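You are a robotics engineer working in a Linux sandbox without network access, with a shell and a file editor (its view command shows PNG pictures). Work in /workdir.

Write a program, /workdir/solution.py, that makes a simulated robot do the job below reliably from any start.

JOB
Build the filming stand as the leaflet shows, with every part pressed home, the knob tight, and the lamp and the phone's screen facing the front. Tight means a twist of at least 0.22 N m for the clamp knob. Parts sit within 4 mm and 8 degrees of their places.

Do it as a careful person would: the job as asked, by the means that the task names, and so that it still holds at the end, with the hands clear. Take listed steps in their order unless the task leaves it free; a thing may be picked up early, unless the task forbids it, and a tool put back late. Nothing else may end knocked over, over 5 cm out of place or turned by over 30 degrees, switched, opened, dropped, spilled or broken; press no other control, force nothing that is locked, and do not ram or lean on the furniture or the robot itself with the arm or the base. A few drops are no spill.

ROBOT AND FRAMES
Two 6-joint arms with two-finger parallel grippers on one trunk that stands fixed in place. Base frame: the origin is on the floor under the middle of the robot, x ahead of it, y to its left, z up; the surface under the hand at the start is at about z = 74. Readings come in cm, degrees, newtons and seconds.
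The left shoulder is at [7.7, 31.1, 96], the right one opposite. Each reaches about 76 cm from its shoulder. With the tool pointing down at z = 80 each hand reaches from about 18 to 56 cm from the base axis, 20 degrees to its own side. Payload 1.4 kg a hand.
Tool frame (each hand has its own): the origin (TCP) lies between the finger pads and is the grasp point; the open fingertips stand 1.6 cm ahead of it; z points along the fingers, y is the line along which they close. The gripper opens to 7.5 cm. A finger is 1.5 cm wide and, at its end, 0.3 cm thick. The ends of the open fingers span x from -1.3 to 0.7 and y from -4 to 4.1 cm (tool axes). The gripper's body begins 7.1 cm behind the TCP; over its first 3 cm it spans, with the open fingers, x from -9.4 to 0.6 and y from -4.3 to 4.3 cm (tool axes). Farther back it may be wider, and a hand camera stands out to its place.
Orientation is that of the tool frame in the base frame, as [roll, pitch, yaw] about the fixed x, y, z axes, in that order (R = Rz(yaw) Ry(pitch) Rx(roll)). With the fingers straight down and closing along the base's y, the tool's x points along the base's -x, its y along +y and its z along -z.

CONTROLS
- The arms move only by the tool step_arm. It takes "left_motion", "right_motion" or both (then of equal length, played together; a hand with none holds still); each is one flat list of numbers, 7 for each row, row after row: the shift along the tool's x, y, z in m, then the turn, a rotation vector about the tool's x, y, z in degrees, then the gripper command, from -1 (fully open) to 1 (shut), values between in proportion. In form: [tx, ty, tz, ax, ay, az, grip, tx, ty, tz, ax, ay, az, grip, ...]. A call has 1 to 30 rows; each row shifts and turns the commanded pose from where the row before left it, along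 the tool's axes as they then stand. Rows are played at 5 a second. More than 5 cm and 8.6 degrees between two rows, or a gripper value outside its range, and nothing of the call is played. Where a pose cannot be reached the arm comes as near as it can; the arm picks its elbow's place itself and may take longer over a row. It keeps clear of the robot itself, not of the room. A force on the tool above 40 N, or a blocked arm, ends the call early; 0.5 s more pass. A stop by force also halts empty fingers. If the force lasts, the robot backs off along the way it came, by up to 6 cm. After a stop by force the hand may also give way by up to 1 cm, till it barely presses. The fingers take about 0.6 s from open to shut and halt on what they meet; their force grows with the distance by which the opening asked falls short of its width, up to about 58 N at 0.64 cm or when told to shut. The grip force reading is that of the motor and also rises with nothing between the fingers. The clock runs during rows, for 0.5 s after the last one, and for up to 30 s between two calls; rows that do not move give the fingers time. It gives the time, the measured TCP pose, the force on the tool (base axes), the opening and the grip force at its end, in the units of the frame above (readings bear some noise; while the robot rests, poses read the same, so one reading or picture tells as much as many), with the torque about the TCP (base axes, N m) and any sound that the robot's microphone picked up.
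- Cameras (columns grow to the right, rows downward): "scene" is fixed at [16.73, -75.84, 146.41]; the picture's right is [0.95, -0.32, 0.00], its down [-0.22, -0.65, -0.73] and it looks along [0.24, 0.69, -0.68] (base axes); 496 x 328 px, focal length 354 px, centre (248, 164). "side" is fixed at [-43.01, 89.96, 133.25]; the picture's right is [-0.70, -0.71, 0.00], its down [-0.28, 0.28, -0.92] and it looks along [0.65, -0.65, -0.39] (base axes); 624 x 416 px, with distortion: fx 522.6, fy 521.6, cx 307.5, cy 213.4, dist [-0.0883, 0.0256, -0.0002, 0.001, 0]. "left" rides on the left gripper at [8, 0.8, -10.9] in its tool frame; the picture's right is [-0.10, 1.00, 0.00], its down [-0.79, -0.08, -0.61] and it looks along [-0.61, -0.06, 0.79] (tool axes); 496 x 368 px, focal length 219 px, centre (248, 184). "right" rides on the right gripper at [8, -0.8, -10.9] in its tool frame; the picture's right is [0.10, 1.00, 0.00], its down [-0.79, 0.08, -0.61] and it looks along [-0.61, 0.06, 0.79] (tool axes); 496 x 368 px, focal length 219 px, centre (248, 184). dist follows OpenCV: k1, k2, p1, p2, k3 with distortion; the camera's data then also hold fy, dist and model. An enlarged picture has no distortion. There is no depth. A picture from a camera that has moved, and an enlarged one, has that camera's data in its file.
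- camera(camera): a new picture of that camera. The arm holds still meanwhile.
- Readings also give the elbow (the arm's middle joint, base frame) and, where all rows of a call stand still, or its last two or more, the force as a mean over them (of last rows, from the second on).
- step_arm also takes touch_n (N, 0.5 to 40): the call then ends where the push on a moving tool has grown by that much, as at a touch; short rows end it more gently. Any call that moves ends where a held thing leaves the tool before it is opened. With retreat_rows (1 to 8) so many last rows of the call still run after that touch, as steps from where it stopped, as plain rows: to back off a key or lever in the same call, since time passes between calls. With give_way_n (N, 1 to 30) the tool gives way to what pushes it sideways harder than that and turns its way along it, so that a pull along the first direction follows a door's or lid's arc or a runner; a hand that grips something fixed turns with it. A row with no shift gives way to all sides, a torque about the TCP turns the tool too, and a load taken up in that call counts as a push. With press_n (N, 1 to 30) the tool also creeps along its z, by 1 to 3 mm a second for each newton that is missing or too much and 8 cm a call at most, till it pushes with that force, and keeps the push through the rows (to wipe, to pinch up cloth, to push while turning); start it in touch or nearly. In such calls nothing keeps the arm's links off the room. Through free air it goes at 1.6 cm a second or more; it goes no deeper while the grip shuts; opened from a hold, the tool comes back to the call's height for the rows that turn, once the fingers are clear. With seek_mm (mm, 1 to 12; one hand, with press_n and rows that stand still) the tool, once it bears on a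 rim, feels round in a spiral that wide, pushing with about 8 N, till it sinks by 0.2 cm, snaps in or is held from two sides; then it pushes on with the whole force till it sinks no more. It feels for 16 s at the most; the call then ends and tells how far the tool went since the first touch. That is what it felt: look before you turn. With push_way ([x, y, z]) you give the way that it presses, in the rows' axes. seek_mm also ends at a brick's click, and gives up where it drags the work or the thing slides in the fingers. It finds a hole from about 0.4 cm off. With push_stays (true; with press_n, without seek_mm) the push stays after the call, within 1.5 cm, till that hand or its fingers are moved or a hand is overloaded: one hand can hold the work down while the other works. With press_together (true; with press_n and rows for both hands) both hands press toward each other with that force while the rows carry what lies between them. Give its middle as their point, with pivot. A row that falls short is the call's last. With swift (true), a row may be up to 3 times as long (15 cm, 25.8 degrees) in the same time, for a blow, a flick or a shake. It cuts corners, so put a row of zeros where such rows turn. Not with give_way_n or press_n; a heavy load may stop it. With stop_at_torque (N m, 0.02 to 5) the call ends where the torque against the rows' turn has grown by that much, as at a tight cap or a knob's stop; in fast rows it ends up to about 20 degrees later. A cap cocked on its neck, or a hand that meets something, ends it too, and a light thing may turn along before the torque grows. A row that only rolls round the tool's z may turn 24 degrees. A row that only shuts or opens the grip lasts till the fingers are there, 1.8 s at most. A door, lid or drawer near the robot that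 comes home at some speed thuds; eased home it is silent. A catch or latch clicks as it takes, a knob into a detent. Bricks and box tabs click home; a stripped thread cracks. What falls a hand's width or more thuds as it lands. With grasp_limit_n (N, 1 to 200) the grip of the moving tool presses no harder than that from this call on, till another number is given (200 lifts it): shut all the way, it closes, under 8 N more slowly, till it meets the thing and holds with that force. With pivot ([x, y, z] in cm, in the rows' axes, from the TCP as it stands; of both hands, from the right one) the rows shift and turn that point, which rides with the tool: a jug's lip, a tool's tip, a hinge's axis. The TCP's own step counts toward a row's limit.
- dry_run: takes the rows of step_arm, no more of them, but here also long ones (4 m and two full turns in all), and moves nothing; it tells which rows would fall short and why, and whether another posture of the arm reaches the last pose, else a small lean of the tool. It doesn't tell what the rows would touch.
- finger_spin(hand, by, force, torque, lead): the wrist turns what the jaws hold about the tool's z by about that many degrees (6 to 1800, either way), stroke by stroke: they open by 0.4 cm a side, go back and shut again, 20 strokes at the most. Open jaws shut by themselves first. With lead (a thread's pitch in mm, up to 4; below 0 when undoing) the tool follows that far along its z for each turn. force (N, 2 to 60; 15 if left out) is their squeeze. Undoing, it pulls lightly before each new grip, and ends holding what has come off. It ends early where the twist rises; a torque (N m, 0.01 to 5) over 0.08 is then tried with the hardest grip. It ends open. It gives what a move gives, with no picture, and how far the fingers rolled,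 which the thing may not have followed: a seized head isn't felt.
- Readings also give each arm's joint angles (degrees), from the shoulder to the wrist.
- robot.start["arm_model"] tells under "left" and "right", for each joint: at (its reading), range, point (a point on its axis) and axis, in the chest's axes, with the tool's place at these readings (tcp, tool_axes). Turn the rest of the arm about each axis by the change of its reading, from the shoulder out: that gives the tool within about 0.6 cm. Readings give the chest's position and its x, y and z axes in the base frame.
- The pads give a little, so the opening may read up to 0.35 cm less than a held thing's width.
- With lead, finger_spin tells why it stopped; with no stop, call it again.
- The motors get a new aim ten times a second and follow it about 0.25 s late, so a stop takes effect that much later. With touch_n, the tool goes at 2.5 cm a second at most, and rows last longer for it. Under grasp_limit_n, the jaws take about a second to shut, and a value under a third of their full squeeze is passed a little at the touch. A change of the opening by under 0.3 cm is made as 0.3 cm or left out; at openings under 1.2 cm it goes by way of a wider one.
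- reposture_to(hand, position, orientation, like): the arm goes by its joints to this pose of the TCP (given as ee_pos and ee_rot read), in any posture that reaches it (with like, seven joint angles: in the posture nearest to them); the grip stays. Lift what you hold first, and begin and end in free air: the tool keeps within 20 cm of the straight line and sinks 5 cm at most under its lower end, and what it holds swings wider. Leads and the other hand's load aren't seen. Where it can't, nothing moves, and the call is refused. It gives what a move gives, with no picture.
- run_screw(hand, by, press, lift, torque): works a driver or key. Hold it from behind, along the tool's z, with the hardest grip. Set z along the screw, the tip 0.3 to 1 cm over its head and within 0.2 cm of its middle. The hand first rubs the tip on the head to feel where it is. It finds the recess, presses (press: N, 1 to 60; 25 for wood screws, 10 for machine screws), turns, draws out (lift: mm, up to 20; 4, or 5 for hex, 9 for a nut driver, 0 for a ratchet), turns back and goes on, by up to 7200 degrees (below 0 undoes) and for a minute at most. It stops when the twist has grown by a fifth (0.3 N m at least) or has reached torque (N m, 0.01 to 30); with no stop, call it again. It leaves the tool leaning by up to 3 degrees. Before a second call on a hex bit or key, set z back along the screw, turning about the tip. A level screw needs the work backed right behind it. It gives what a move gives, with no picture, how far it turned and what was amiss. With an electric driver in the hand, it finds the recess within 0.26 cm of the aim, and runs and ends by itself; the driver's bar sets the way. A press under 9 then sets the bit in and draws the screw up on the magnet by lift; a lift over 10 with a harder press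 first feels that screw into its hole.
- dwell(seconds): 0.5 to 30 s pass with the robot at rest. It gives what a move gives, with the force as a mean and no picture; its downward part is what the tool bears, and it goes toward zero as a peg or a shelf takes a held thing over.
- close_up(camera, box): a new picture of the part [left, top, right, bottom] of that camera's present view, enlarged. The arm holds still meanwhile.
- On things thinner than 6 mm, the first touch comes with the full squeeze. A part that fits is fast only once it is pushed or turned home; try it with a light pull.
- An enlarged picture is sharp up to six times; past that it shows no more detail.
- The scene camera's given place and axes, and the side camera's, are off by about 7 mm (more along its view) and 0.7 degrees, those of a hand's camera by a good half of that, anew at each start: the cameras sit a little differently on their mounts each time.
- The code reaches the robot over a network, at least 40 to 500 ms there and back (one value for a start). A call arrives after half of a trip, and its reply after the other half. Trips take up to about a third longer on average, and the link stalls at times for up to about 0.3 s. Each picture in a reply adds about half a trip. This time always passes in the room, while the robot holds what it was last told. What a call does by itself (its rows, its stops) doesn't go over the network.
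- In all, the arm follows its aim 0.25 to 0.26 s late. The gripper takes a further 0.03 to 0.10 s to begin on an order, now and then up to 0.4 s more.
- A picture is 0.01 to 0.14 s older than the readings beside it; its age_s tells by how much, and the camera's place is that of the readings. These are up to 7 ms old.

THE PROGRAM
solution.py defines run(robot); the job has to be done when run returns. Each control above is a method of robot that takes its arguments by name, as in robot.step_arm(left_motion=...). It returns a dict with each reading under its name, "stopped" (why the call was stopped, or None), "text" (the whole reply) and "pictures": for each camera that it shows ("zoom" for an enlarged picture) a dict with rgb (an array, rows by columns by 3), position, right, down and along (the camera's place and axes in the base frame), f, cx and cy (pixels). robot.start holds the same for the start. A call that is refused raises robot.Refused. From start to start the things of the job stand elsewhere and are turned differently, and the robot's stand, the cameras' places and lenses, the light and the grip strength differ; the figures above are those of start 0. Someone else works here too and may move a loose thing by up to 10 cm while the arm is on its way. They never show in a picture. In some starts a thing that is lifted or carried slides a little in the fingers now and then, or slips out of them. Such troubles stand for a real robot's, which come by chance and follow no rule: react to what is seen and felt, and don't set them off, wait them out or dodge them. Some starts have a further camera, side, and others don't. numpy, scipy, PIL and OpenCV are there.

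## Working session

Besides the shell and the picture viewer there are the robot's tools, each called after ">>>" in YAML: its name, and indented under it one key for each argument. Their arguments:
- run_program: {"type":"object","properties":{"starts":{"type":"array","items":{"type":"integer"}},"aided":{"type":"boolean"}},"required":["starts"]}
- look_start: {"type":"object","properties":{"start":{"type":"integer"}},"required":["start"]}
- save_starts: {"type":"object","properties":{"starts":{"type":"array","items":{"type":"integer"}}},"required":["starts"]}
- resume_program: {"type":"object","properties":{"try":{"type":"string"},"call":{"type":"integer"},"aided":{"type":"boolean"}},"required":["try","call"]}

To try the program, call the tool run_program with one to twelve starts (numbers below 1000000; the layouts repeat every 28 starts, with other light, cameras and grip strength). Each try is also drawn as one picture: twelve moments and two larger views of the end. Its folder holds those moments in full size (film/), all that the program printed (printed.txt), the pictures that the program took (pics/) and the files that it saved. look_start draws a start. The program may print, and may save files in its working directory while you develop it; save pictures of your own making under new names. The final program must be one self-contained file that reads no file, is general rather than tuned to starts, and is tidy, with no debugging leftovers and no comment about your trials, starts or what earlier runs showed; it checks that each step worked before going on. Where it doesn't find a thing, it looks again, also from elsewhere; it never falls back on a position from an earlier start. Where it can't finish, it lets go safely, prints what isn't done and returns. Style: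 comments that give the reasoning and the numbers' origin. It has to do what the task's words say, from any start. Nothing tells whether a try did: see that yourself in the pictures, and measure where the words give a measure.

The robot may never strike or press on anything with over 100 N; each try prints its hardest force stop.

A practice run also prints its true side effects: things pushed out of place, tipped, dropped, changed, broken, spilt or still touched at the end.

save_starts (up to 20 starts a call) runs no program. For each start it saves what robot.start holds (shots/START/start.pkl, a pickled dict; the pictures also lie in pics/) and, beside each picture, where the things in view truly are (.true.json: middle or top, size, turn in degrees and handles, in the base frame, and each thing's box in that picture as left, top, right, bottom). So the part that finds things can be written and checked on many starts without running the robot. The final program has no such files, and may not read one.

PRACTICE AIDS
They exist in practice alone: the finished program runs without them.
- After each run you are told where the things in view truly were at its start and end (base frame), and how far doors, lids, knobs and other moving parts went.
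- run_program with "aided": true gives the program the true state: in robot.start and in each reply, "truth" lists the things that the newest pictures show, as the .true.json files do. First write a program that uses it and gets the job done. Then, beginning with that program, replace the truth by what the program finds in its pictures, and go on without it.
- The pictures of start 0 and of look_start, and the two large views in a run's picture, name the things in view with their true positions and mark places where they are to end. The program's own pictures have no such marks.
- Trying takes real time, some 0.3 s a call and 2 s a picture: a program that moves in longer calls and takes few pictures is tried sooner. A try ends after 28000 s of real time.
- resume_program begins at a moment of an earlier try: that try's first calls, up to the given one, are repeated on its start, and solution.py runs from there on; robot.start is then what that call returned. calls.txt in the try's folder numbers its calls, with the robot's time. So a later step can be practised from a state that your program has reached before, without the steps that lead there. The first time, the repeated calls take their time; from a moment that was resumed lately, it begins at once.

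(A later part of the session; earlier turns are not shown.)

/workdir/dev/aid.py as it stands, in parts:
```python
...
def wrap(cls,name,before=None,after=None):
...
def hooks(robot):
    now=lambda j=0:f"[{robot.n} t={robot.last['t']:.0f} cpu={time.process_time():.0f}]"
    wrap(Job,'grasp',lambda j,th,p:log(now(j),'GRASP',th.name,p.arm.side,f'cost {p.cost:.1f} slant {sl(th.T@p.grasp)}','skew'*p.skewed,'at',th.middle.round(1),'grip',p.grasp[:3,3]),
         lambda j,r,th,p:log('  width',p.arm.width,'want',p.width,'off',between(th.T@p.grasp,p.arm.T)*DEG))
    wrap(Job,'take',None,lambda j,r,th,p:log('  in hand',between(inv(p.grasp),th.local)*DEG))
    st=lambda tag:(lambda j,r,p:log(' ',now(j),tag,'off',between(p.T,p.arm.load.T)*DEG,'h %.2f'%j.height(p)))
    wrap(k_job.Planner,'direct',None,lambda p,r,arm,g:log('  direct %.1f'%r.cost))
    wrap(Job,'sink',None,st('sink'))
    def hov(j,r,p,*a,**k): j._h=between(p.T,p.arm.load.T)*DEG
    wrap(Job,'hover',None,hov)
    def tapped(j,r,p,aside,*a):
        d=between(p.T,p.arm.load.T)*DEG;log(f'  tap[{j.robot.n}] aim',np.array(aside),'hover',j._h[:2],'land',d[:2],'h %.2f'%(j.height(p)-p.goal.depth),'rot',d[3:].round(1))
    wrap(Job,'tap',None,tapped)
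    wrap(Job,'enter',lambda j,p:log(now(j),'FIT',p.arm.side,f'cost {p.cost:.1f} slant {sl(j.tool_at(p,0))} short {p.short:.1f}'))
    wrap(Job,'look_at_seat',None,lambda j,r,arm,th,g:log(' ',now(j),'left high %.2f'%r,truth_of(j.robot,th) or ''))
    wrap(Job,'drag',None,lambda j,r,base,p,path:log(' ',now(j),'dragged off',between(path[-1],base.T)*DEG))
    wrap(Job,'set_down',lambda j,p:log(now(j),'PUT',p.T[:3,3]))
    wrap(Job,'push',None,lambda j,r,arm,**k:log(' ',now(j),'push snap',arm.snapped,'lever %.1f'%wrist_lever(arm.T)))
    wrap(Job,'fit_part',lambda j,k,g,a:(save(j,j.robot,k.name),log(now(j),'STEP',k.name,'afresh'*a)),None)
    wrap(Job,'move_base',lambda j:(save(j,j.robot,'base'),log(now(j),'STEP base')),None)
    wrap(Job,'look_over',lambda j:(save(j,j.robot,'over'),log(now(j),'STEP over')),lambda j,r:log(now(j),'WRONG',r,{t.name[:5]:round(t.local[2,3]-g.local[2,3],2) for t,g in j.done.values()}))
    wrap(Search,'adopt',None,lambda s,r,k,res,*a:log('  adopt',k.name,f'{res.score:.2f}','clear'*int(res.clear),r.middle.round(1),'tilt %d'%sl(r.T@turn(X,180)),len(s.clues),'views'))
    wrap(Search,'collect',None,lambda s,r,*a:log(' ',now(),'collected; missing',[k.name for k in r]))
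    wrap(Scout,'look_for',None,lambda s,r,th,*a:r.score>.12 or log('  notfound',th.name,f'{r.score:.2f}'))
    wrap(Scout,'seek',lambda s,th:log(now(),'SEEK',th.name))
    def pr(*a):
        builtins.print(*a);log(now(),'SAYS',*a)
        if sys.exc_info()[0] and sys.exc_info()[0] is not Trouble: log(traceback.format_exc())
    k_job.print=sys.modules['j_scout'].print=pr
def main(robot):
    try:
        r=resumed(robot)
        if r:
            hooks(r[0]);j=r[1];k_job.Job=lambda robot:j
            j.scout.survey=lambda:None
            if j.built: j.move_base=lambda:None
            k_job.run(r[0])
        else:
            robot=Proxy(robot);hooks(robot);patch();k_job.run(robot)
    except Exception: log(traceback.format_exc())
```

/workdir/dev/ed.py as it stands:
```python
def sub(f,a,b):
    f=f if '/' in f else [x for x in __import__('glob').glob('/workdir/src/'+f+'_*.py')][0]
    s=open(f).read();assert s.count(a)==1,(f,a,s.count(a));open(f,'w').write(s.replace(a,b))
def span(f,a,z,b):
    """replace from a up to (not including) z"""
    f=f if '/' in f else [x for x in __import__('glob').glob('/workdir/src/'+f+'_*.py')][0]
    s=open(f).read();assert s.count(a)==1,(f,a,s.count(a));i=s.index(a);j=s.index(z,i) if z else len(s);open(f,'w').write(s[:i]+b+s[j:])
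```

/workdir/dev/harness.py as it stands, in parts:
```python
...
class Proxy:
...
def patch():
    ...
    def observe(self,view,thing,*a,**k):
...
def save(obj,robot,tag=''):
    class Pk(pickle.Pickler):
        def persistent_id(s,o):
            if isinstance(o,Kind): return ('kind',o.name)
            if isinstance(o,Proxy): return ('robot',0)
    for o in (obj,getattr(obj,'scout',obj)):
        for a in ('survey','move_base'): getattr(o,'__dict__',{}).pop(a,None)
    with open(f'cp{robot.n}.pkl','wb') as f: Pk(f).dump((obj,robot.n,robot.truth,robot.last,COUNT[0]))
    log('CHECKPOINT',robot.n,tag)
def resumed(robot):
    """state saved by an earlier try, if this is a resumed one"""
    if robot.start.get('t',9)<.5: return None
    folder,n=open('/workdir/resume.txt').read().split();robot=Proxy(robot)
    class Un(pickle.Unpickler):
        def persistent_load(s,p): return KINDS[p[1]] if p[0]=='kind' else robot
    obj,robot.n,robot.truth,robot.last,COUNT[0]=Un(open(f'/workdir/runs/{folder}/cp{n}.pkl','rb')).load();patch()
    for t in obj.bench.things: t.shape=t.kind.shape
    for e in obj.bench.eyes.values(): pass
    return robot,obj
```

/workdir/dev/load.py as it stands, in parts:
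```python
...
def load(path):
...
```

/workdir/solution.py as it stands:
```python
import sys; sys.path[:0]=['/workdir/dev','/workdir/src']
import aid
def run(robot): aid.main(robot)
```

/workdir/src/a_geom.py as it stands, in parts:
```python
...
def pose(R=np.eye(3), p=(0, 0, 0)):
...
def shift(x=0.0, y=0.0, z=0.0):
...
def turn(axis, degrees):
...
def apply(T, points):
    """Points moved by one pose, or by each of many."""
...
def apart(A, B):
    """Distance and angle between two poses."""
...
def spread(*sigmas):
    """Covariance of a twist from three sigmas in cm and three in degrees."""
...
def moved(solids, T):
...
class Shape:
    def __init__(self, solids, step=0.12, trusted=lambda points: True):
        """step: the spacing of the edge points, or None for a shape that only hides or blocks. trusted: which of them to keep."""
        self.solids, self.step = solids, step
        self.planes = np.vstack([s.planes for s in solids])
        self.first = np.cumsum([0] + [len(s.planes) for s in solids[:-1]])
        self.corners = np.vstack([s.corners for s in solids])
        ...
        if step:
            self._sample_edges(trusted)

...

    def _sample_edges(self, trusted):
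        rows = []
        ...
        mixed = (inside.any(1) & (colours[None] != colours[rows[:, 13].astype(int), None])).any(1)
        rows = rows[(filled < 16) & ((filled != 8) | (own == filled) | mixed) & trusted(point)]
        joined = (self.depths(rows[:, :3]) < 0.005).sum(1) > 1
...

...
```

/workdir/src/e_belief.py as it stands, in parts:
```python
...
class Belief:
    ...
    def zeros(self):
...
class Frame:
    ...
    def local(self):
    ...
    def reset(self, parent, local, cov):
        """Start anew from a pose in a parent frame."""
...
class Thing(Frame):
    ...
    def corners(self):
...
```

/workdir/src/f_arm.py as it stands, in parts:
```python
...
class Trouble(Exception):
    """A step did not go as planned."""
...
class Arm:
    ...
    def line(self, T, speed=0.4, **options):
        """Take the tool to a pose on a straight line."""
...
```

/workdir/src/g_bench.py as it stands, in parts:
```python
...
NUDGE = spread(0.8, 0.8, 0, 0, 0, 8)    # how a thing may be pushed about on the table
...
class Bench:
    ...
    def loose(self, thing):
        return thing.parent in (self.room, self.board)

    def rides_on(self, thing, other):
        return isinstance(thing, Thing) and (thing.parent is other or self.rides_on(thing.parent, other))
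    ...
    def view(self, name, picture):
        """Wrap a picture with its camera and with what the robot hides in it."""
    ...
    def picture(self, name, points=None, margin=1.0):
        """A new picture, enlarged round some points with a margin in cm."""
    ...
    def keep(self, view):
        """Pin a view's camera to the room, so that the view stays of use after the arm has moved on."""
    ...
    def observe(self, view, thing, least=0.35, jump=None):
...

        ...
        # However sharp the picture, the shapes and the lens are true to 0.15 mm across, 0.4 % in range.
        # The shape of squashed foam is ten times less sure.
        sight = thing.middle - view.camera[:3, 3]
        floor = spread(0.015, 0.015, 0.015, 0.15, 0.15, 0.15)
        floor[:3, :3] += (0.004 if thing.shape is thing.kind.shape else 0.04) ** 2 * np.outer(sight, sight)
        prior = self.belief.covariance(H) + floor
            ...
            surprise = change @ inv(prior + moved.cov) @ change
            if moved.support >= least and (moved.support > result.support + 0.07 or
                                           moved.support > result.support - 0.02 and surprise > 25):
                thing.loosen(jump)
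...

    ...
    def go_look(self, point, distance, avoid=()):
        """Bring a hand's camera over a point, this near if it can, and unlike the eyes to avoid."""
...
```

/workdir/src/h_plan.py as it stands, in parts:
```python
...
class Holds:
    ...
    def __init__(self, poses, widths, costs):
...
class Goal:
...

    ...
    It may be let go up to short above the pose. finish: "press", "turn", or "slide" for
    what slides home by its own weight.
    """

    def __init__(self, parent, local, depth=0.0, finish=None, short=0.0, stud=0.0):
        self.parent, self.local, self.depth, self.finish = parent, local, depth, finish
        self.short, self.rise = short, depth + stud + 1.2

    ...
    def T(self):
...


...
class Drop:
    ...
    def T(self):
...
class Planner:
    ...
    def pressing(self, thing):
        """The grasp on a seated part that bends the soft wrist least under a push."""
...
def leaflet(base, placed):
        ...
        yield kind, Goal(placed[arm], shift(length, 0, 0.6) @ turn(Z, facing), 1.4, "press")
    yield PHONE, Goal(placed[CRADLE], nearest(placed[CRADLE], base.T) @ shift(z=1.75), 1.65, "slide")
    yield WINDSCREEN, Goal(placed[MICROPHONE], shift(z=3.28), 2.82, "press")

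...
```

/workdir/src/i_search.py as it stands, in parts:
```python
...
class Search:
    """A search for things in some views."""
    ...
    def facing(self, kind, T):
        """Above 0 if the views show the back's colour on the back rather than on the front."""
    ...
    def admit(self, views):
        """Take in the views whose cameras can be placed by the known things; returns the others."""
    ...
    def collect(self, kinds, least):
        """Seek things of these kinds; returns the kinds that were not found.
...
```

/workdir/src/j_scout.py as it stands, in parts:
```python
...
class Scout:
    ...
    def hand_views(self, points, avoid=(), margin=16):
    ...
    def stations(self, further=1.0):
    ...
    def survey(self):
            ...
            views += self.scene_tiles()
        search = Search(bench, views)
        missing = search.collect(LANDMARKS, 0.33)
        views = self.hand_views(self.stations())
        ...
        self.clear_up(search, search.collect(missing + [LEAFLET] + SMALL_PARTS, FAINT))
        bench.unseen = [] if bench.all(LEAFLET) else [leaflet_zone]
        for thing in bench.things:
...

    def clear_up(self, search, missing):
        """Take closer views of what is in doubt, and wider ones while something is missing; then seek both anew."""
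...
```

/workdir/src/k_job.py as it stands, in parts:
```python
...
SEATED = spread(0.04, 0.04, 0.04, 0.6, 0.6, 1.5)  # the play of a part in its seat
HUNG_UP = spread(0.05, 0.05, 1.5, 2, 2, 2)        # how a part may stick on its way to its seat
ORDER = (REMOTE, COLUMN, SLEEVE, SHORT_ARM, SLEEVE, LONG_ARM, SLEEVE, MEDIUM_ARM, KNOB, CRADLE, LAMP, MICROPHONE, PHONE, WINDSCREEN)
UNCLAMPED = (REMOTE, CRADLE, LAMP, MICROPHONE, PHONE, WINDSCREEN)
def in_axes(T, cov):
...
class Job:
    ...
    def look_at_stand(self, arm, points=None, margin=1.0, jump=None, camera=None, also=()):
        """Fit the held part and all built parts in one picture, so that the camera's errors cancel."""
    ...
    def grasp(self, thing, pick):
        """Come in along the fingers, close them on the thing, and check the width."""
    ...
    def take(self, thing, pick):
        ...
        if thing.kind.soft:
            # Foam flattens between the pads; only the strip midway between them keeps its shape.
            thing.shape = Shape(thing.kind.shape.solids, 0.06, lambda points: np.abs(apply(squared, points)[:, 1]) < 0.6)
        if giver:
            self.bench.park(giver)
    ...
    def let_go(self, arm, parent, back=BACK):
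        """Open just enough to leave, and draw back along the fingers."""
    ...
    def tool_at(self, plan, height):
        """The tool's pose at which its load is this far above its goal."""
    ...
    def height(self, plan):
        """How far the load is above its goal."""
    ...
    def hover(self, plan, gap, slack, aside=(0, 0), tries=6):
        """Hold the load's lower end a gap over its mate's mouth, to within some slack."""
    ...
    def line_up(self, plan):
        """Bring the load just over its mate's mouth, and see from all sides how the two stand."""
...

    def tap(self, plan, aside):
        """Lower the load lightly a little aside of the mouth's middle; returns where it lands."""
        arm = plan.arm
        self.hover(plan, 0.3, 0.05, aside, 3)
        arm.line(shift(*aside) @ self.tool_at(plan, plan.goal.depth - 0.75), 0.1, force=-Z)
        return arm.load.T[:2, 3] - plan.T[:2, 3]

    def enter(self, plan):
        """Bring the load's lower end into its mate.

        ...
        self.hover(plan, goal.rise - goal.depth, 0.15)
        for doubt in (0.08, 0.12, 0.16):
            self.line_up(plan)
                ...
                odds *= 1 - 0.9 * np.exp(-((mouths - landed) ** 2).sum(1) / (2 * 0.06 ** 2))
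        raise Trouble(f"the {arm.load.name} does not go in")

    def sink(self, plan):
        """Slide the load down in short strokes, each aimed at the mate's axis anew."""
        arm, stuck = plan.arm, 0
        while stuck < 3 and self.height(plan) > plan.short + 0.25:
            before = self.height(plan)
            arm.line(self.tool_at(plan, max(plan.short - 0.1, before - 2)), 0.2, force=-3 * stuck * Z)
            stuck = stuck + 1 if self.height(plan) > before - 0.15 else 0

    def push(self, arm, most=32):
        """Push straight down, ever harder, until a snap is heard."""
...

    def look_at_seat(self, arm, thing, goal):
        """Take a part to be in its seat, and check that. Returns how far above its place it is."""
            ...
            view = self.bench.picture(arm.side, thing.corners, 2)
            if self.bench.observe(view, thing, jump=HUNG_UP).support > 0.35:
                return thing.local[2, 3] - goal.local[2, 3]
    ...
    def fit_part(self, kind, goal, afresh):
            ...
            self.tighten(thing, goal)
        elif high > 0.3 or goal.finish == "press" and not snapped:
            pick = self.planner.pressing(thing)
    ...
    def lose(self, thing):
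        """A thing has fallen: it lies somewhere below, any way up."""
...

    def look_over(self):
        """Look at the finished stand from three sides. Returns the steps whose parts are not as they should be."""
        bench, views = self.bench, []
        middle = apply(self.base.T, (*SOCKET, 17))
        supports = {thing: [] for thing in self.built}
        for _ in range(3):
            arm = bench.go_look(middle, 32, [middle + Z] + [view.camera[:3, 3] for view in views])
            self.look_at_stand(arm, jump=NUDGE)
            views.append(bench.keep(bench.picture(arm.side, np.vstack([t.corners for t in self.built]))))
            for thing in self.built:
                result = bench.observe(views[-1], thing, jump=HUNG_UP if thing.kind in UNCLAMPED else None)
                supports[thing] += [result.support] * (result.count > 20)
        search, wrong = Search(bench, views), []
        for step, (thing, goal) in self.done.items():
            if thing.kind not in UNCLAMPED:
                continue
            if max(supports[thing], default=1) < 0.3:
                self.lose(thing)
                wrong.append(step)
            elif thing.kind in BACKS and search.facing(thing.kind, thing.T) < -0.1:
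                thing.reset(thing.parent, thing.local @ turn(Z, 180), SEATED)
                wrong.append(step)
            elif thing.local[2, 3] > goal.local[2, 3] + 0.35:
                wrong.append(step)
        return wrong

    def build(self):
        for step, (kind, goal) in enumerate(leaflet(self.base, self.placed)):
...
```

```bash
cd /workdir && ./py - <<'E'
from ed import *
sub('a','''    def __init__(self, solids, step=0.12, trusted=lambda points: True):
        """step: the spacing of the edge points, or None for a shape that only hides or blocks. trusted: which of them to keep."""''',
'''    def __init__(self, solids, step=0.12):
        """step: the spacing of the edge points, or None for a shape that only hides or blocks."""''')
sub('a','self._sample_edges(trusted)','self._sample_edges()')
sub('a','def _sample_edges(self, trusted):','def _sample_edges(self):')
sub('a',' | mixed) & trusted(point)]',' | mixed)]')
sub('k','''            # Foam flattens between the pads; only the strip midway between them keeps its shape.
            thing.shape = Shape(thing.kind.shape.solids, 0.06, lambda points: np.abs(apply(squared, points)[:, 1]) < 0.6)
''','''            # Foam flattens evenly between the pads, to about 1.7 mm more than the opening reads.
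            flattening = 1 - (arm.width + 0.17) / np.ptp(thing.kind.shape.corners[:, 0])
            squash = pose(np.eye(3) - flattening * np.outer(squared[1, :3], squared[1, :3]))
            thing.shape = Shape(moved(thing.kind.shape.solids, squash), 0.08)
''')
sub('g','''            if moved.support >= least and (moved.support > result.support + 0.07 or
                                           moved.support > result.support - 0.02 and surprise > 25):''',
'''            better = moved.support > result.support + (-0.02 if surprise > 25 else 0.07)
            # A few edge points can be fitted almost anywhere.
            if better and moved.support >= least and moved.count > 35:''')
sub('g','''The shape of squashed foam is ten times less sure.''','''The width of squashed foam is known to 3 %.''')
sub('g','else 0.04) ** 2','else 0.03) ** 2')
span('k','    def tap(self','    def enter(','''    def tap(self, plan, aside):
        """Lower the load lightly a little aside of the mouth's middle; returns where it starts and where it ends."""
        arm = plan.arm
        self.hover(plan, 0.3, 0.05, aside, 3)
        start = arm.load.T[:2, 3]
        arm.line(shift(*aside) @ self.tool_at(plan, plan.goal.depth - 0.75), 0.1, force=-Z)
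        return np.array([start, arm.load.T[:2, 3]]) - plan.T[:2, 3]

''')
span('k','        for doubt in (0.08, 0.12, 0.16):','        raise Trouble(f"the {arm.load.name} does not go in")','''        drift = np.zeros(2)
        for doubt in (0.09, 0.15, 0.22):
            self.line_up(plan)
            mouths = doubt * RANDOM.normal(size=(600, 2))
            odds, near = np.ones(600), np.exp(-((mouths[:, None] - mouths) ** 2).sum(2) / (2 * 0.06 ** 2))
            for _ in range(8):
                start, end = self.tap(plan, mouths[(near @ odds).argmax()] - drift / 2)
                if self.height(plan) < goal.depth - min(0.42, goal.depth / 2):
                    return
                # The load creeps sideways as it comes down and bears on the rim, and has tried all that way.
                drift += 0.6 * (end - start - drift)
                for spot in np.linspace(start, end, 4):
                    odds *= 1 - 0.5 * np.exp(-((mouths - spot) ** 2).sum(1) / (2 * 0.06 ** 2))
''')
span('k','    def sink(self','    def push(','''    def sink(self, plan):
        """Slide the load down in short strokes, each aimed at the mate's axis anew. If it sticks, sway it and press a little."""
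        arm, stuck = plan.arm, 0
        while stuck < 4 and self.height(plan) > plan.short + 0.25:
            before, sway = self.height(plan), plan.T[:3, 0] * plan.goal.sway * (0, 1, -1, 1.5)[stuck]
            arm.line(shift(*sway) @ self.tool_at(plan, max(plan.short - 0.1, before - 2)), 0.2, force=-2 * stuck * Z)
            stuck = stuck + 1 if self.height(plan) > before - 0.15 else 0

''')
sub('h','finish=None, short=0.0, stud=0.0):','finish=None, short=0.0, stud=0.0, sway=0.0):')
sub('h','self.short, self.rise = short, depth + stud + 1.2','self.short, self.rise, self.sway = short, depth + stud + 1.2, sway')
sub('h','''    what slides home by its own weight.
''','''    what slides home by its own weight. sway: how far a long thing is moved along its x if one end hangs on the rim.
''')
sub('h','@ shift(z=1.75), 1.65, "slide")','@ shift(z=1.75), 1.65, "slide", sway=0.9)')
sub('k','''HUNG_UP = spread(0.05, 0.05, 1.5, 2, 2, 2)        # how a part may stick on its way to its seat
''','')
sub('k','''    def look_at_seat(self, arm, thing, goal):''','''    def look_for_hang(self, view, thing, goal):
        """Fit a part in its seat and in each way that it may hang above it, and believe the best. Returns that fit."""
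        bench = self.bench
        symmetry = min(thing.kind.symmetries, key=lambda S: apart(goal.T @ S, thing.T)[1])
        hangs = [shift(z=z) for z in np.arange(0, min(goal.depth, 3) + 0.3, 0.4)]
        if goal.sway:
            half = thing.kind.shape.high[0]
            hangs += [shift(0.3 * way, 0, goal.depth / 2) @ turn(Y, -way * math.degrees(goal.depth / half / 2)) for way in (1, -1)]
        view.camera = view.eye.T
        others = [(t.shape, t.T) for t in bench.things if t is not thing and t.kind is not WORK_BOARD]
        supports = [fit([view], [(thing.shape, np.eye(4))], goal.T @ hang @ symmetry, in_axes(goal.T, 3 * SEATED), others).support
                    for hang in hangs]
        # Hanging takes more evidence than sitting.
        best = np.argmax(np.array(supports) + 0.04 * (np.arange(len(hangs)) == 0))
        thing.reset(goal.parent, goal.local @ hangs[best] @ symmetry, SEATED + spread(0, 0, 0.15 * (best > 0), 0, 0, 0))
        return bench.observe(view, thing)

    def look_at_seat(self, arm, thing, goal):''')
sub('k','if self.bench.observe(view, thing, jump=HUNG_UP).support > 0.35:','if self.look_for_hang(view, thing, goal).support > 0.35:')
span('k','        elif high > 0.3 or goal.finish == "press"','        return thing\n\n    # ---- mishaps','''        elif high > 0.6 or not snapped and (high > 0.3 or goal.finish == "press"):
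            pick = self.planner.pressing(thing)
            self.grasp(thing, pick)
            pick.arm.snapped = False
            self.push(pick.arm)
            self.let_go(pick.arm, None)
            if self.look_at_seat(pick.arm, thing, goal) > (0.6 if pick.arm.snapped else 0.3):
                raise Trouble(f"the {thing.name} does not go home")
''')
span('k','    def look_over(self):','    def build(self):','''    def look_over(self):
        """Look at the finished stand from three sides. Returns the steps whose parts are not as they should be."""
        bench, views = self.bench, []
        middle = apply(self.base.T, (*SOCKET, 17))
        seen = {step: [] for step, (thing, _) in self.done.items() if thing.kind in UNCLAMPED}
        for _ in range(3):
            arm = bench.go_look(middle, 32, [middle + Z] + [view.camera[:3, 3] for view in views])
            self.look_at_stand(arm, jump=NUDGE)
            views.append(bench.keep(bench.picture(arm.side, np.vstack([t.corners for t in self.built]))))
            for step, sightings in seen.items():
                thing, goal = self.done[step]
                result = self.look_for_hang(views[-1], thing, goal)
                sightings += [(result.support, thing.local[2, 3] - goal.local[2, 3])] * (result.count > 35)
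        search, wrong = Search(bench, views), []
        for step, sightings in seen.items():
            thing = self.done[step][0]
            support, high = max(sightings, default=(1, 0))
            if support < 0.3:
                self.lose(thing)
            elif thing.kind in BACKS and search.facing(thing.kind, thing.T) < -0.1:
                thing.reset(thing.parent, thing.local @ turn(Z, 180), SEATED)
            elif high < 0.35:
                continue
            wrong.append(step)
        return wrong

''')
span('j','        search = Search(bench, views)\n        missing = search.collect(LANDMARKS','        bench.unseen = [] if','''        self.clear_up(*self.take_stock(views, self.hand_views(self.stations())))
''')
sub('j','''    def clear_up(self''','''    def take_stock(self, far_views, near_views):
        """Find what these views show. Returns the search and the kinds that are missing."""
        search = Search(self.bench, far_views)
        missing = search.collect(LANDMARKS, 0.33)
        # The large things place the hands' cameras, whose views then show more large things.
        for least in (0.25, 0.15):
            near_views = search.admit(near_views)
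            missing = search.collect(missing, least)
        search.admit(near_views)
        return search, search.collect(missing + [LEAFLET] + SMALL_PARTS, FAINT)

    def clear_up(self''')
sub('dev/aid.py',"    wrap(Scout,'seek',","    wrap(Scout,'take_stock',lambda s,a,b:save((s,a,b),robot,'stock'))\n    wrap(Scout,'seek',")
sub('dev/aid.py',"def main(robot):","def stop(*a): raise SystemExit\ndef main(robot,survey_only=False):")
sub('dev/aid.py',"robot=Proxy(robot);hooks(robot);patch();k_job.run(robot)","robot=Proxy(robot)\n            if survey_only: Scout.take_stock=stop\n            hooks(robot);patch();k_job.run(robot)\n    except SystemExit: pass")
sub('dev/harness.py',"getattr(o,'__dict__',{}).pop","dict.pop if 0 else getattr(o,'__dict__',{}).pop") if 0 else 0
E
grep -n "^def pose" -A5 src/a_geom.py; grep -n "moved" src/*.py | grep -v "moved_to" | cut -c1-90 | head; sed -i 's/aid.main(robot)/aid.main(robot,True)/' solution.py; ./py -c "import aid"; sed -n '/^class Planner/,$p' src/h_plan.py | sed -n '1,215p'
```

```text
45:def pose(R=np.eye(3), p=(0, 0, 0)):
46-    T = np.eye(4)
47-    T[:3, :3], T[:3, 3] = R, p
48-    return T
49-
50-
src/a_geom.py:64:    """Points moved by one pose, or by each of many."""
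src/a_geom.py:158:def moved(solids, T):
src/b_vision.py:118:def match(offset, strength, moved, sigma):
src/b_vision.py:120:    residual = offset - moved[:, None]
src/e_belief.py:95:        """It may have moved in its parent frame by this much."""
src/e_belief.py:104:        self.checked = False  # seen from near since it last may have 
src/g_bench.py:87:        """Pin a view's camera to the room, so that the view stays of us
src/g_bench.py:112:            moved = max((fit([view], [(thing.shape, np.eye(4))], T, wid
src/g_bench.py:114:            change = between(T, moved.T)
src/g_bench.py:115:            surprise = change @ inv(prior + moved.cov) @ change
class Planner:
    def __init__(self, bench):
        self.bench, self.arms = bench, list(bench.arms.values())

    # ---- the cost of one move, for many tool poses at once

    def crowding(self, stations, obstacles):
        """The cost of the hand's nearness to things over some stations (tool poses, openings)."""
        gap = np.full(len(stations[0][0]), 4.0)
        for tools, openings in stations:
            left = np.flatnonzero(gap > 0.05)
            gap[left] = np.minimum(gap[left], self.bench.hand_gaps(tools[left], openings[left], obstacles))
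        return np.where(gap > 0.05, 0.25 / (np.abs(gap) + 0.1), np.inf)

    def reach(self, arm, tools, rise, obstacles):
        costs = strain(arm, tools, rise)
        left = finite(costs)
        costs[left[self.bench.arm_gaps(arm, arm.frames(arm.joints(tools[left], True)), obstacles, False) < 1]] = np.inf
        return costs

    def picking(self, arm, tools, widths, obstacles):
        """The costs of taking a thing up, and the openings to come in with."""
        costs, openings = self.reach(arm, tools, 2.5, obstacles), widths.copy()
        left = finite(costs)
        tools, widths, spares = tools[left], widths[left], np.array([1.2, 0.7, 0.35])
        options = [0.4 / spare + self.crowding([(tools @ shift(z=-back), np.minimum(widths + 2 * spare, WIDEST))
                                                for back in (0, 1.5, BACK)], obstacles) for spare in spares]
        costs[left] += np.min(options, 0) + np.where(np.isfinite(self.crowding([(tools, widths)], obstacles)), 0, np.inf)
        openings[left] = np.minimum(widths + 2 * spares[np.argmin(options, 0)], WIDEST)
        return costs, openings

    def placing(self, arm, tools, widths, goal, obstacles):
        """The costs of bringing a thing down, and how far short of its place it must be let go."""
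        costs = self.reach(arm, tools, goal.rise, obstacles)
        left, extra, shorts = finite(costs), np.full(len(tools), np.inf), np.zeros(len(tools))
        for short in np.linspace(0, goal.short, 1 + math.ceil(goal.short)):
            ends = shift(z=short) @ tools[left]
            stations = [(ends @ shift(z=-back), widths[left] + 0.9) for back in (0, 1.5, BACK)]
            stations += [(shift(z=z) @ ends, widths[left]) for z in np.linspace(0, goal.rise - short, 2 + int(goal.rise / 2.5))]
            extra[left], shorts[left] = short + self.crowding(stations, obstacles), short
            left = left[np.isinf(extra[left])]
        return costs + extra, shorts

    def fitting(self, arm, kind, holds, goal, obstacles):
        """For each hold: the cost of fitting the part with it, the best of its turns, and how far short."""
        tools = (goal.T @ kind.symmetries[:, None] @ holds.poses).reshape(-1, 4, 4)
        costs = strain(arm, tools, goal.rise) + (slant(tools) / 40) ** 2
        # When there are many holds to judge, every fifth of a round thing's turns is enough.
        rank = costs.reshape(kind.turns, -1).argsort(0).argsort(0).ravel()
        left = finite(np.where(rank % (5 if kind.turns > 4 and len(holds) > 30 else 1) == 0, costs, np.inf))
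        costs, shorts = np.full((2, len(tools)), np.inf)
        costs[left], shorts[left] = self.placing(arm, tools[left], np.tile(holds.widths, kind.turns)[left], goal, obstacles)
        costs += (slant(tools) / 40) ** 2 + REGRASP * ((wrist_lever(tools) > 7) & (goal.finish == "press"))
        costs, shorts = costs.reshape(kind.turns, -1), shorts.reshape(kind.turns, -1)
        # The hand's camera should have the mouth well within its picture, which is 40 degrees to either side.
        sight = np.degrees(np.arccos(unit(inv(holds.poses @ arm.mount)[:, :3, 3])[:, 2]))
        askew = np.abs(holds.poses[:, :3, 1] @ np.array([axis for _, axis, _, _ in kind.grips]).T).max(1) < 0.985
        best, rows = costs.argmin(0), np.arange(len(holds))
        return costs[best, rows] + 3 * np.clip((sight - 25) / 10, 0, 1) + 12 * askew, kind.symmetries[best], shorts[best, rows]

    # ---- from hand to hand

    def clashing(self, gives, takes):
        """For each pair of holds: the cost of the two hands' nearness as one comes in and the other leaves."""
        gap = np.full((len(gives), len(takes)), 4.0)
        gap[gives.poses[:, :3, 2] @ takes.poses[:, :3, 2].T > 0.6] = 0
        for still, moving, table in ((gives, takes, gap), (takes, gives, gap.T)):
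            for row, T, width in zip(table, still.poses, still.widths):
                for back in (0, 2, 5):
                    left = np.flatnonzero(row > 0.35)
                    points = apply(inv(T) @ moving.poses[left] @ shift(z=-back), hand_points(np.minimum(moving.widths[left] + 1.6, WIDEST)))
                    row[left] = np.minimum(row[left], self.bench.gaps(points, HAND[:, 3], [(hand_outline(round(width, 1), True), np.eye(4))], False))
        return np.where(gap > 0.35, 0.6 / np.maximum(gap, 0.35), np.inf)

    def passing(self, giver, kind, gives, takes, count):
        """Poses of a thing between the arms, and the costs of passing it there, by pose, giver's hold and taker's hold."""
        poses = np.tile(np.eye(4), (count, 1, 1))
        turns = unit(RANDOM.normal(size=(count, 4)))
        poses[:, :3, :3] = rotations(unit(turns[:, :3]) * 2 * np.arccos(turns[:, 3:]))
        middles = RANDOM.uniform((27, -24, 84), (48, 6, 102), (count, 3))
        poses[:, :3, 3] = middles - poses[:, :3, :3] @ kind.shape.middle
        a, b = (strain(arm, poses[:, None] @ holds.poses, 0, STAND_OFF, 90)
                for arm, holds in ((giver, gives), (self.bench.other(giver), takes)))
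        a += (middles[:, 2:] - 84) / 30
        keep = np.isfinite(a.min(1) + b.min(1))
        return poses[keep], a[keep, :, None] + b[keep, None] + self.clashing(gives, takes) + takes.costs + PASS

    def takes(self, arm, kind, goal, obstacles):
        """The holds in which an arm can fit a part best, in all of the part's turns if these are few."""
        holds = all_holds(kind)
        if kind.turns > 4:
            holds = holds[np.abs(holds.poses[:, 1, 1]) > 0.999]
        holds = holds.costing(holds.costs + self.fitting(arm, kind, holds, goal, obstacles)[0])
        holds = holds[holds.varied(10, kind)]
        turns = kind.symmetries[::1 + kind.turns // 12]
        return Holds((turns[:, None] @ holds.poses).reshape(-1, 4, 4), np.tile(holds.widths, len(turns)), np.tile(holds.costs, len(turns)))

    def values(self, arm, kind, holds, goal, obstacles):
        """What it costs from each hold on to get the part fitted, by this hand or by the other."""
        values = holds.costs + self.fitting(arm, kind, holds, goal, obstacles)[0]
        if values.min(initial=np.inf) > holds.costs.min(initial=np.inf) + PASS + 4:
            some, takes = holds.varied(20, kind), self.takes(self.bench.other(arm), kind, goal, obstacles)
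            if len(some) and len(takes):
                costs = self.passing(arm, kind, holds[some], takes, 900)[1].min((0, 2), initial=np.inf)
                values[some] = np.minimum(values[some], holds.costs[some] + costs)
        return values

    def meeting(self, giver, goal):
        """The best pose in which to pass the load on toward its goal, and the other hand's pick there."""
        bench, taker, kind, obstacles = self.bench, self.bench.other(giver), giver.load.kind, self.bench.obstacles()
        gives, takes = Holds([inv(giver.load.local)], [giver.width + 0.2], [0]), self.takes(taker, kind, goal, obstacles)
        if not len(takes):
            return None, None
        poses, costs = self.passing(giver, kind, gives, takes, 5000)
        j, costs = costs[:, 0].argmin(1), costs[:, 0].min(1)
        order = np.argsort(costs)[:min(300, np.isfinite(costs).sum())]
        poses, j, costs = poses[order], j[order], costs[order]
        gap, balls = bench.thing_gaps(kind, poses, obstacles), []
        for arm, tools in ((giver, poses @ gives.poses), (taker, poses @ takes.poses[j])):
            for back in (STAND_OFF, 0):
                frames = arm.frames(arm.joints(tools @ shift(z=-back), True))
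                gap = np.min([gap, bench.arm_gaps(arm, frames, obstacles, False), bench.hand_gaps(frames[:, 6], WIDEST, obstacles)], 0)
            balls.append(arm_balls(frames))
        # Leaving out the fingers, the arms have to stay as far apart as the robot itself would keep them.
        bodies = np.arange(len(BALL_RADII)) != FINGER_BALL
        apart_by = (np.linalg.norm(balls[0][:, :, None] - balls[1][:, None], axis=-1) - BALL_RADII[:, None] - BALL_RADII)[:, bodies][:, :, bodies]
        costs += np.where((gap > 2) & (apart_by.min((1, 2), initial=9) > -1), 2 / np.maximum(gap, 2), np.inf)
        if np.isinf(costs.min(initial=np.inf)):
            return None, None
        k = costs.argmin()
        return poses[k], Pick(costs[k], taker, takes.poses[j[k]], takes.widths[j[k]], min(takes.widths[j[k]] + 1.6, WIDEST))

    # ---- whole moves

    def pick(self, thing, goal=None, obstacles=None):
        """The best way to take a thing up, with an eye to its goal; None if there is no way."""
        kind, options = thing.kind, []
        obstacles = obstacles or self.bench.obstacles(thing)
        for skewed, arm in itertools.product((False, True), self.arms):
            if skewed and any(option.ease < 7 and not option.skewed for option in options):
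                break
            holds = skewed_holds(kind, thing.T, arm) if skewed else all_holds(kind)
            eases, openings = self.picking(arm, thing.T @ holds.poses, holds.widths, obstacles)
            left = finite(eases)
            left = left[np.argsort((eases + holds.costs)[left])[:150 if skewed else None]]
            costs = (eases + holds.costs)[left]
            if goal and len(left):
                values = self.values(arm, kind, holds[left].costing(costs), goal, obstacles)
                costs = np.minimum(values, costs + PUT + 8) if kind.steady else values
            options += [Pick(cost, arm, holds.poses[i], holds.widths[i], openings[i], eases[i], skewed)
                        for cost, i in zip(costs, left) if cost < np.inf]
        return min(options, key=lambda option: option.cost, default=None)

    def direct(self, arm, goal):
        """Fitting the load as it is held now."""
        held = Holds([inv(arm.load.local)], [arm.width + 0.2], [0])
        (cost,), (symmetry,), (short,) = self.fitting(arm, arm.load.kind, held, goal, self.bench.obstacles())
        return Drop(cost, arm, goal, symmetry, short)

    def spots(self, kind, obstacles):
        """Poses on the board or just off its ends in which a thing can be put down, and costs: more where it is cramped."""
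        board, count = self.bench.board.T, 5000
        poses = np.tile(board, (count, 1, 1))
        poses[:, :3, :3] = rotations(np.outer(RANDOM.uniform(0, 2 * math.pi, count), Z))
        poses[:, :3, 3] = apply(board, RANDOM.uniform((-54, -17.5, 0), (54, 17.5, 0), (count, 3)))
        poses = poses @ np.array(kind.steady)[RANDOM.integers(len(kind.steady), size=count)]
        x, y, _ = np.abs(apply(inv(board) @ poses, kind.body.corners)).T
        poses[:, 2, 3] += (BOARD - TABLE) * (x.max(0) < 42)
        poses = poses[((x.max(0) < 42) | (x.min(0) > 42.5)) & (x.max(0) < 55) & (y.max(0) < 17.5)]
        standing = [(shape, T) for shape, T in obstacles if shape is not WORK_BOARD.body] + self.bench.reserved
        probes = kind.probes[:60]
        gaps = self.bench.gaps(apply(poses, probes), np.zeros(len(probes)), standing, False)
        return poses[gaps > 1.2], 3 / gaps[gaps > 1.2] - 0.75

    def putting(self, arm, goal=None):
        """Where to put the load down so that it can be taken up again, if there is a goal toward that."""
        bench, kind, obstacles = self.bench, arm.load.kind, self.bench.obstacles()
        grasp, spot = inv(arm.load.local), Goal(bench.room, np.eye(4), short=0.6)
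        poses, costs = self.spots(kind, obstacles)

        def turns(poses):
            """Of the thing's symmetries, that which has the hand most upright."""
            return kind.symmetries[(poses[:, 2, :3] @ (kind.symmetries @ grasp)[:, :3, 2].T).argmin(1)]

        costs += strain(arm, poses @ turns(poses) @ grasp, spot.rise) + np.linalg.norm(poses[:, :3, 3] - arm.T[:3, 3], axis=1) / 60
        order = np.argsort(costs)[:min(900, np.isfinite(costs).sum())]
        poses, costs, later = poses[order], costs[order], []
        for taker in self.arms:
            for rest in kind.steady:
                holds = all_holds(kind)
                tools = shift(60, 0, TABLE) @ rest @ holds.poses
                holds = holds.costing(holds.costs + self.crowding([(tools, np.minimum(holds.widths + 1.1, WIDEST))], []))
                holds = holds[finite(np.where(slant(tools) < 35, holds.costs, np.inf))]
                holds = holds.costing(self.values(taker, kind, holds, goal, obstacles) if goal and len(holds) else holds.costs)
                holds = holds[holds.varied(8, kind)]
                later += [(taker, S @ G, width, cost + np.where(poses[:, 2, :3] @ rest[2, :3] > 0.99, strain(taker, poses @ S @ G, 2.5), np.inf), cost)
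                          for G, width, cost in zip(holds.poses, holds.widths, holds.costs) for S in kind.symmetries[::1 + kind.turns // 6]]
        if not later or not len(poses):
            return None
        hopes = np.array([hope for _, _, _, hope, _ in later])
        order = np.argsort(costs + hopes.min(0))[:250]
        poses, costs, hopes = poses[order], costs[order], hopes[:, order]
        placing, shorts = self.placing(arm, poses @ turns(poses) @ grasp, np.full(len(poses), arm.width + 0.2), spot, obstacles)
        costs += placing + 4 * shorts
        onward, ranks = np.full(len(poses), np.inf), hopes.argsort(0).argsort(0)
        for (taker, G, width, hope, cost), hope, rank in zip(later, hopes, ranks):
            left = finite(np.where(rank < 4, costs + hope, np.inf))
            picks = self.picking(taker, poses[left] @ G, np.full(len(left), width), obstacles + bench.reserved)[0]
            onward[left] = np.minimum(onward[left], picks + cost)
        best = (costs + onward).argmin()
        if np.isfinite(costs[best] + onward[best]):
            return Drop(onward[best] + PUT, arm, Goal(bench.room, poses[best]), turns(poses)[best], shorts[best])

    def pressing(self, thing):
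        """The grasp on a seated part that bends the soft wrist least under a push."""
```

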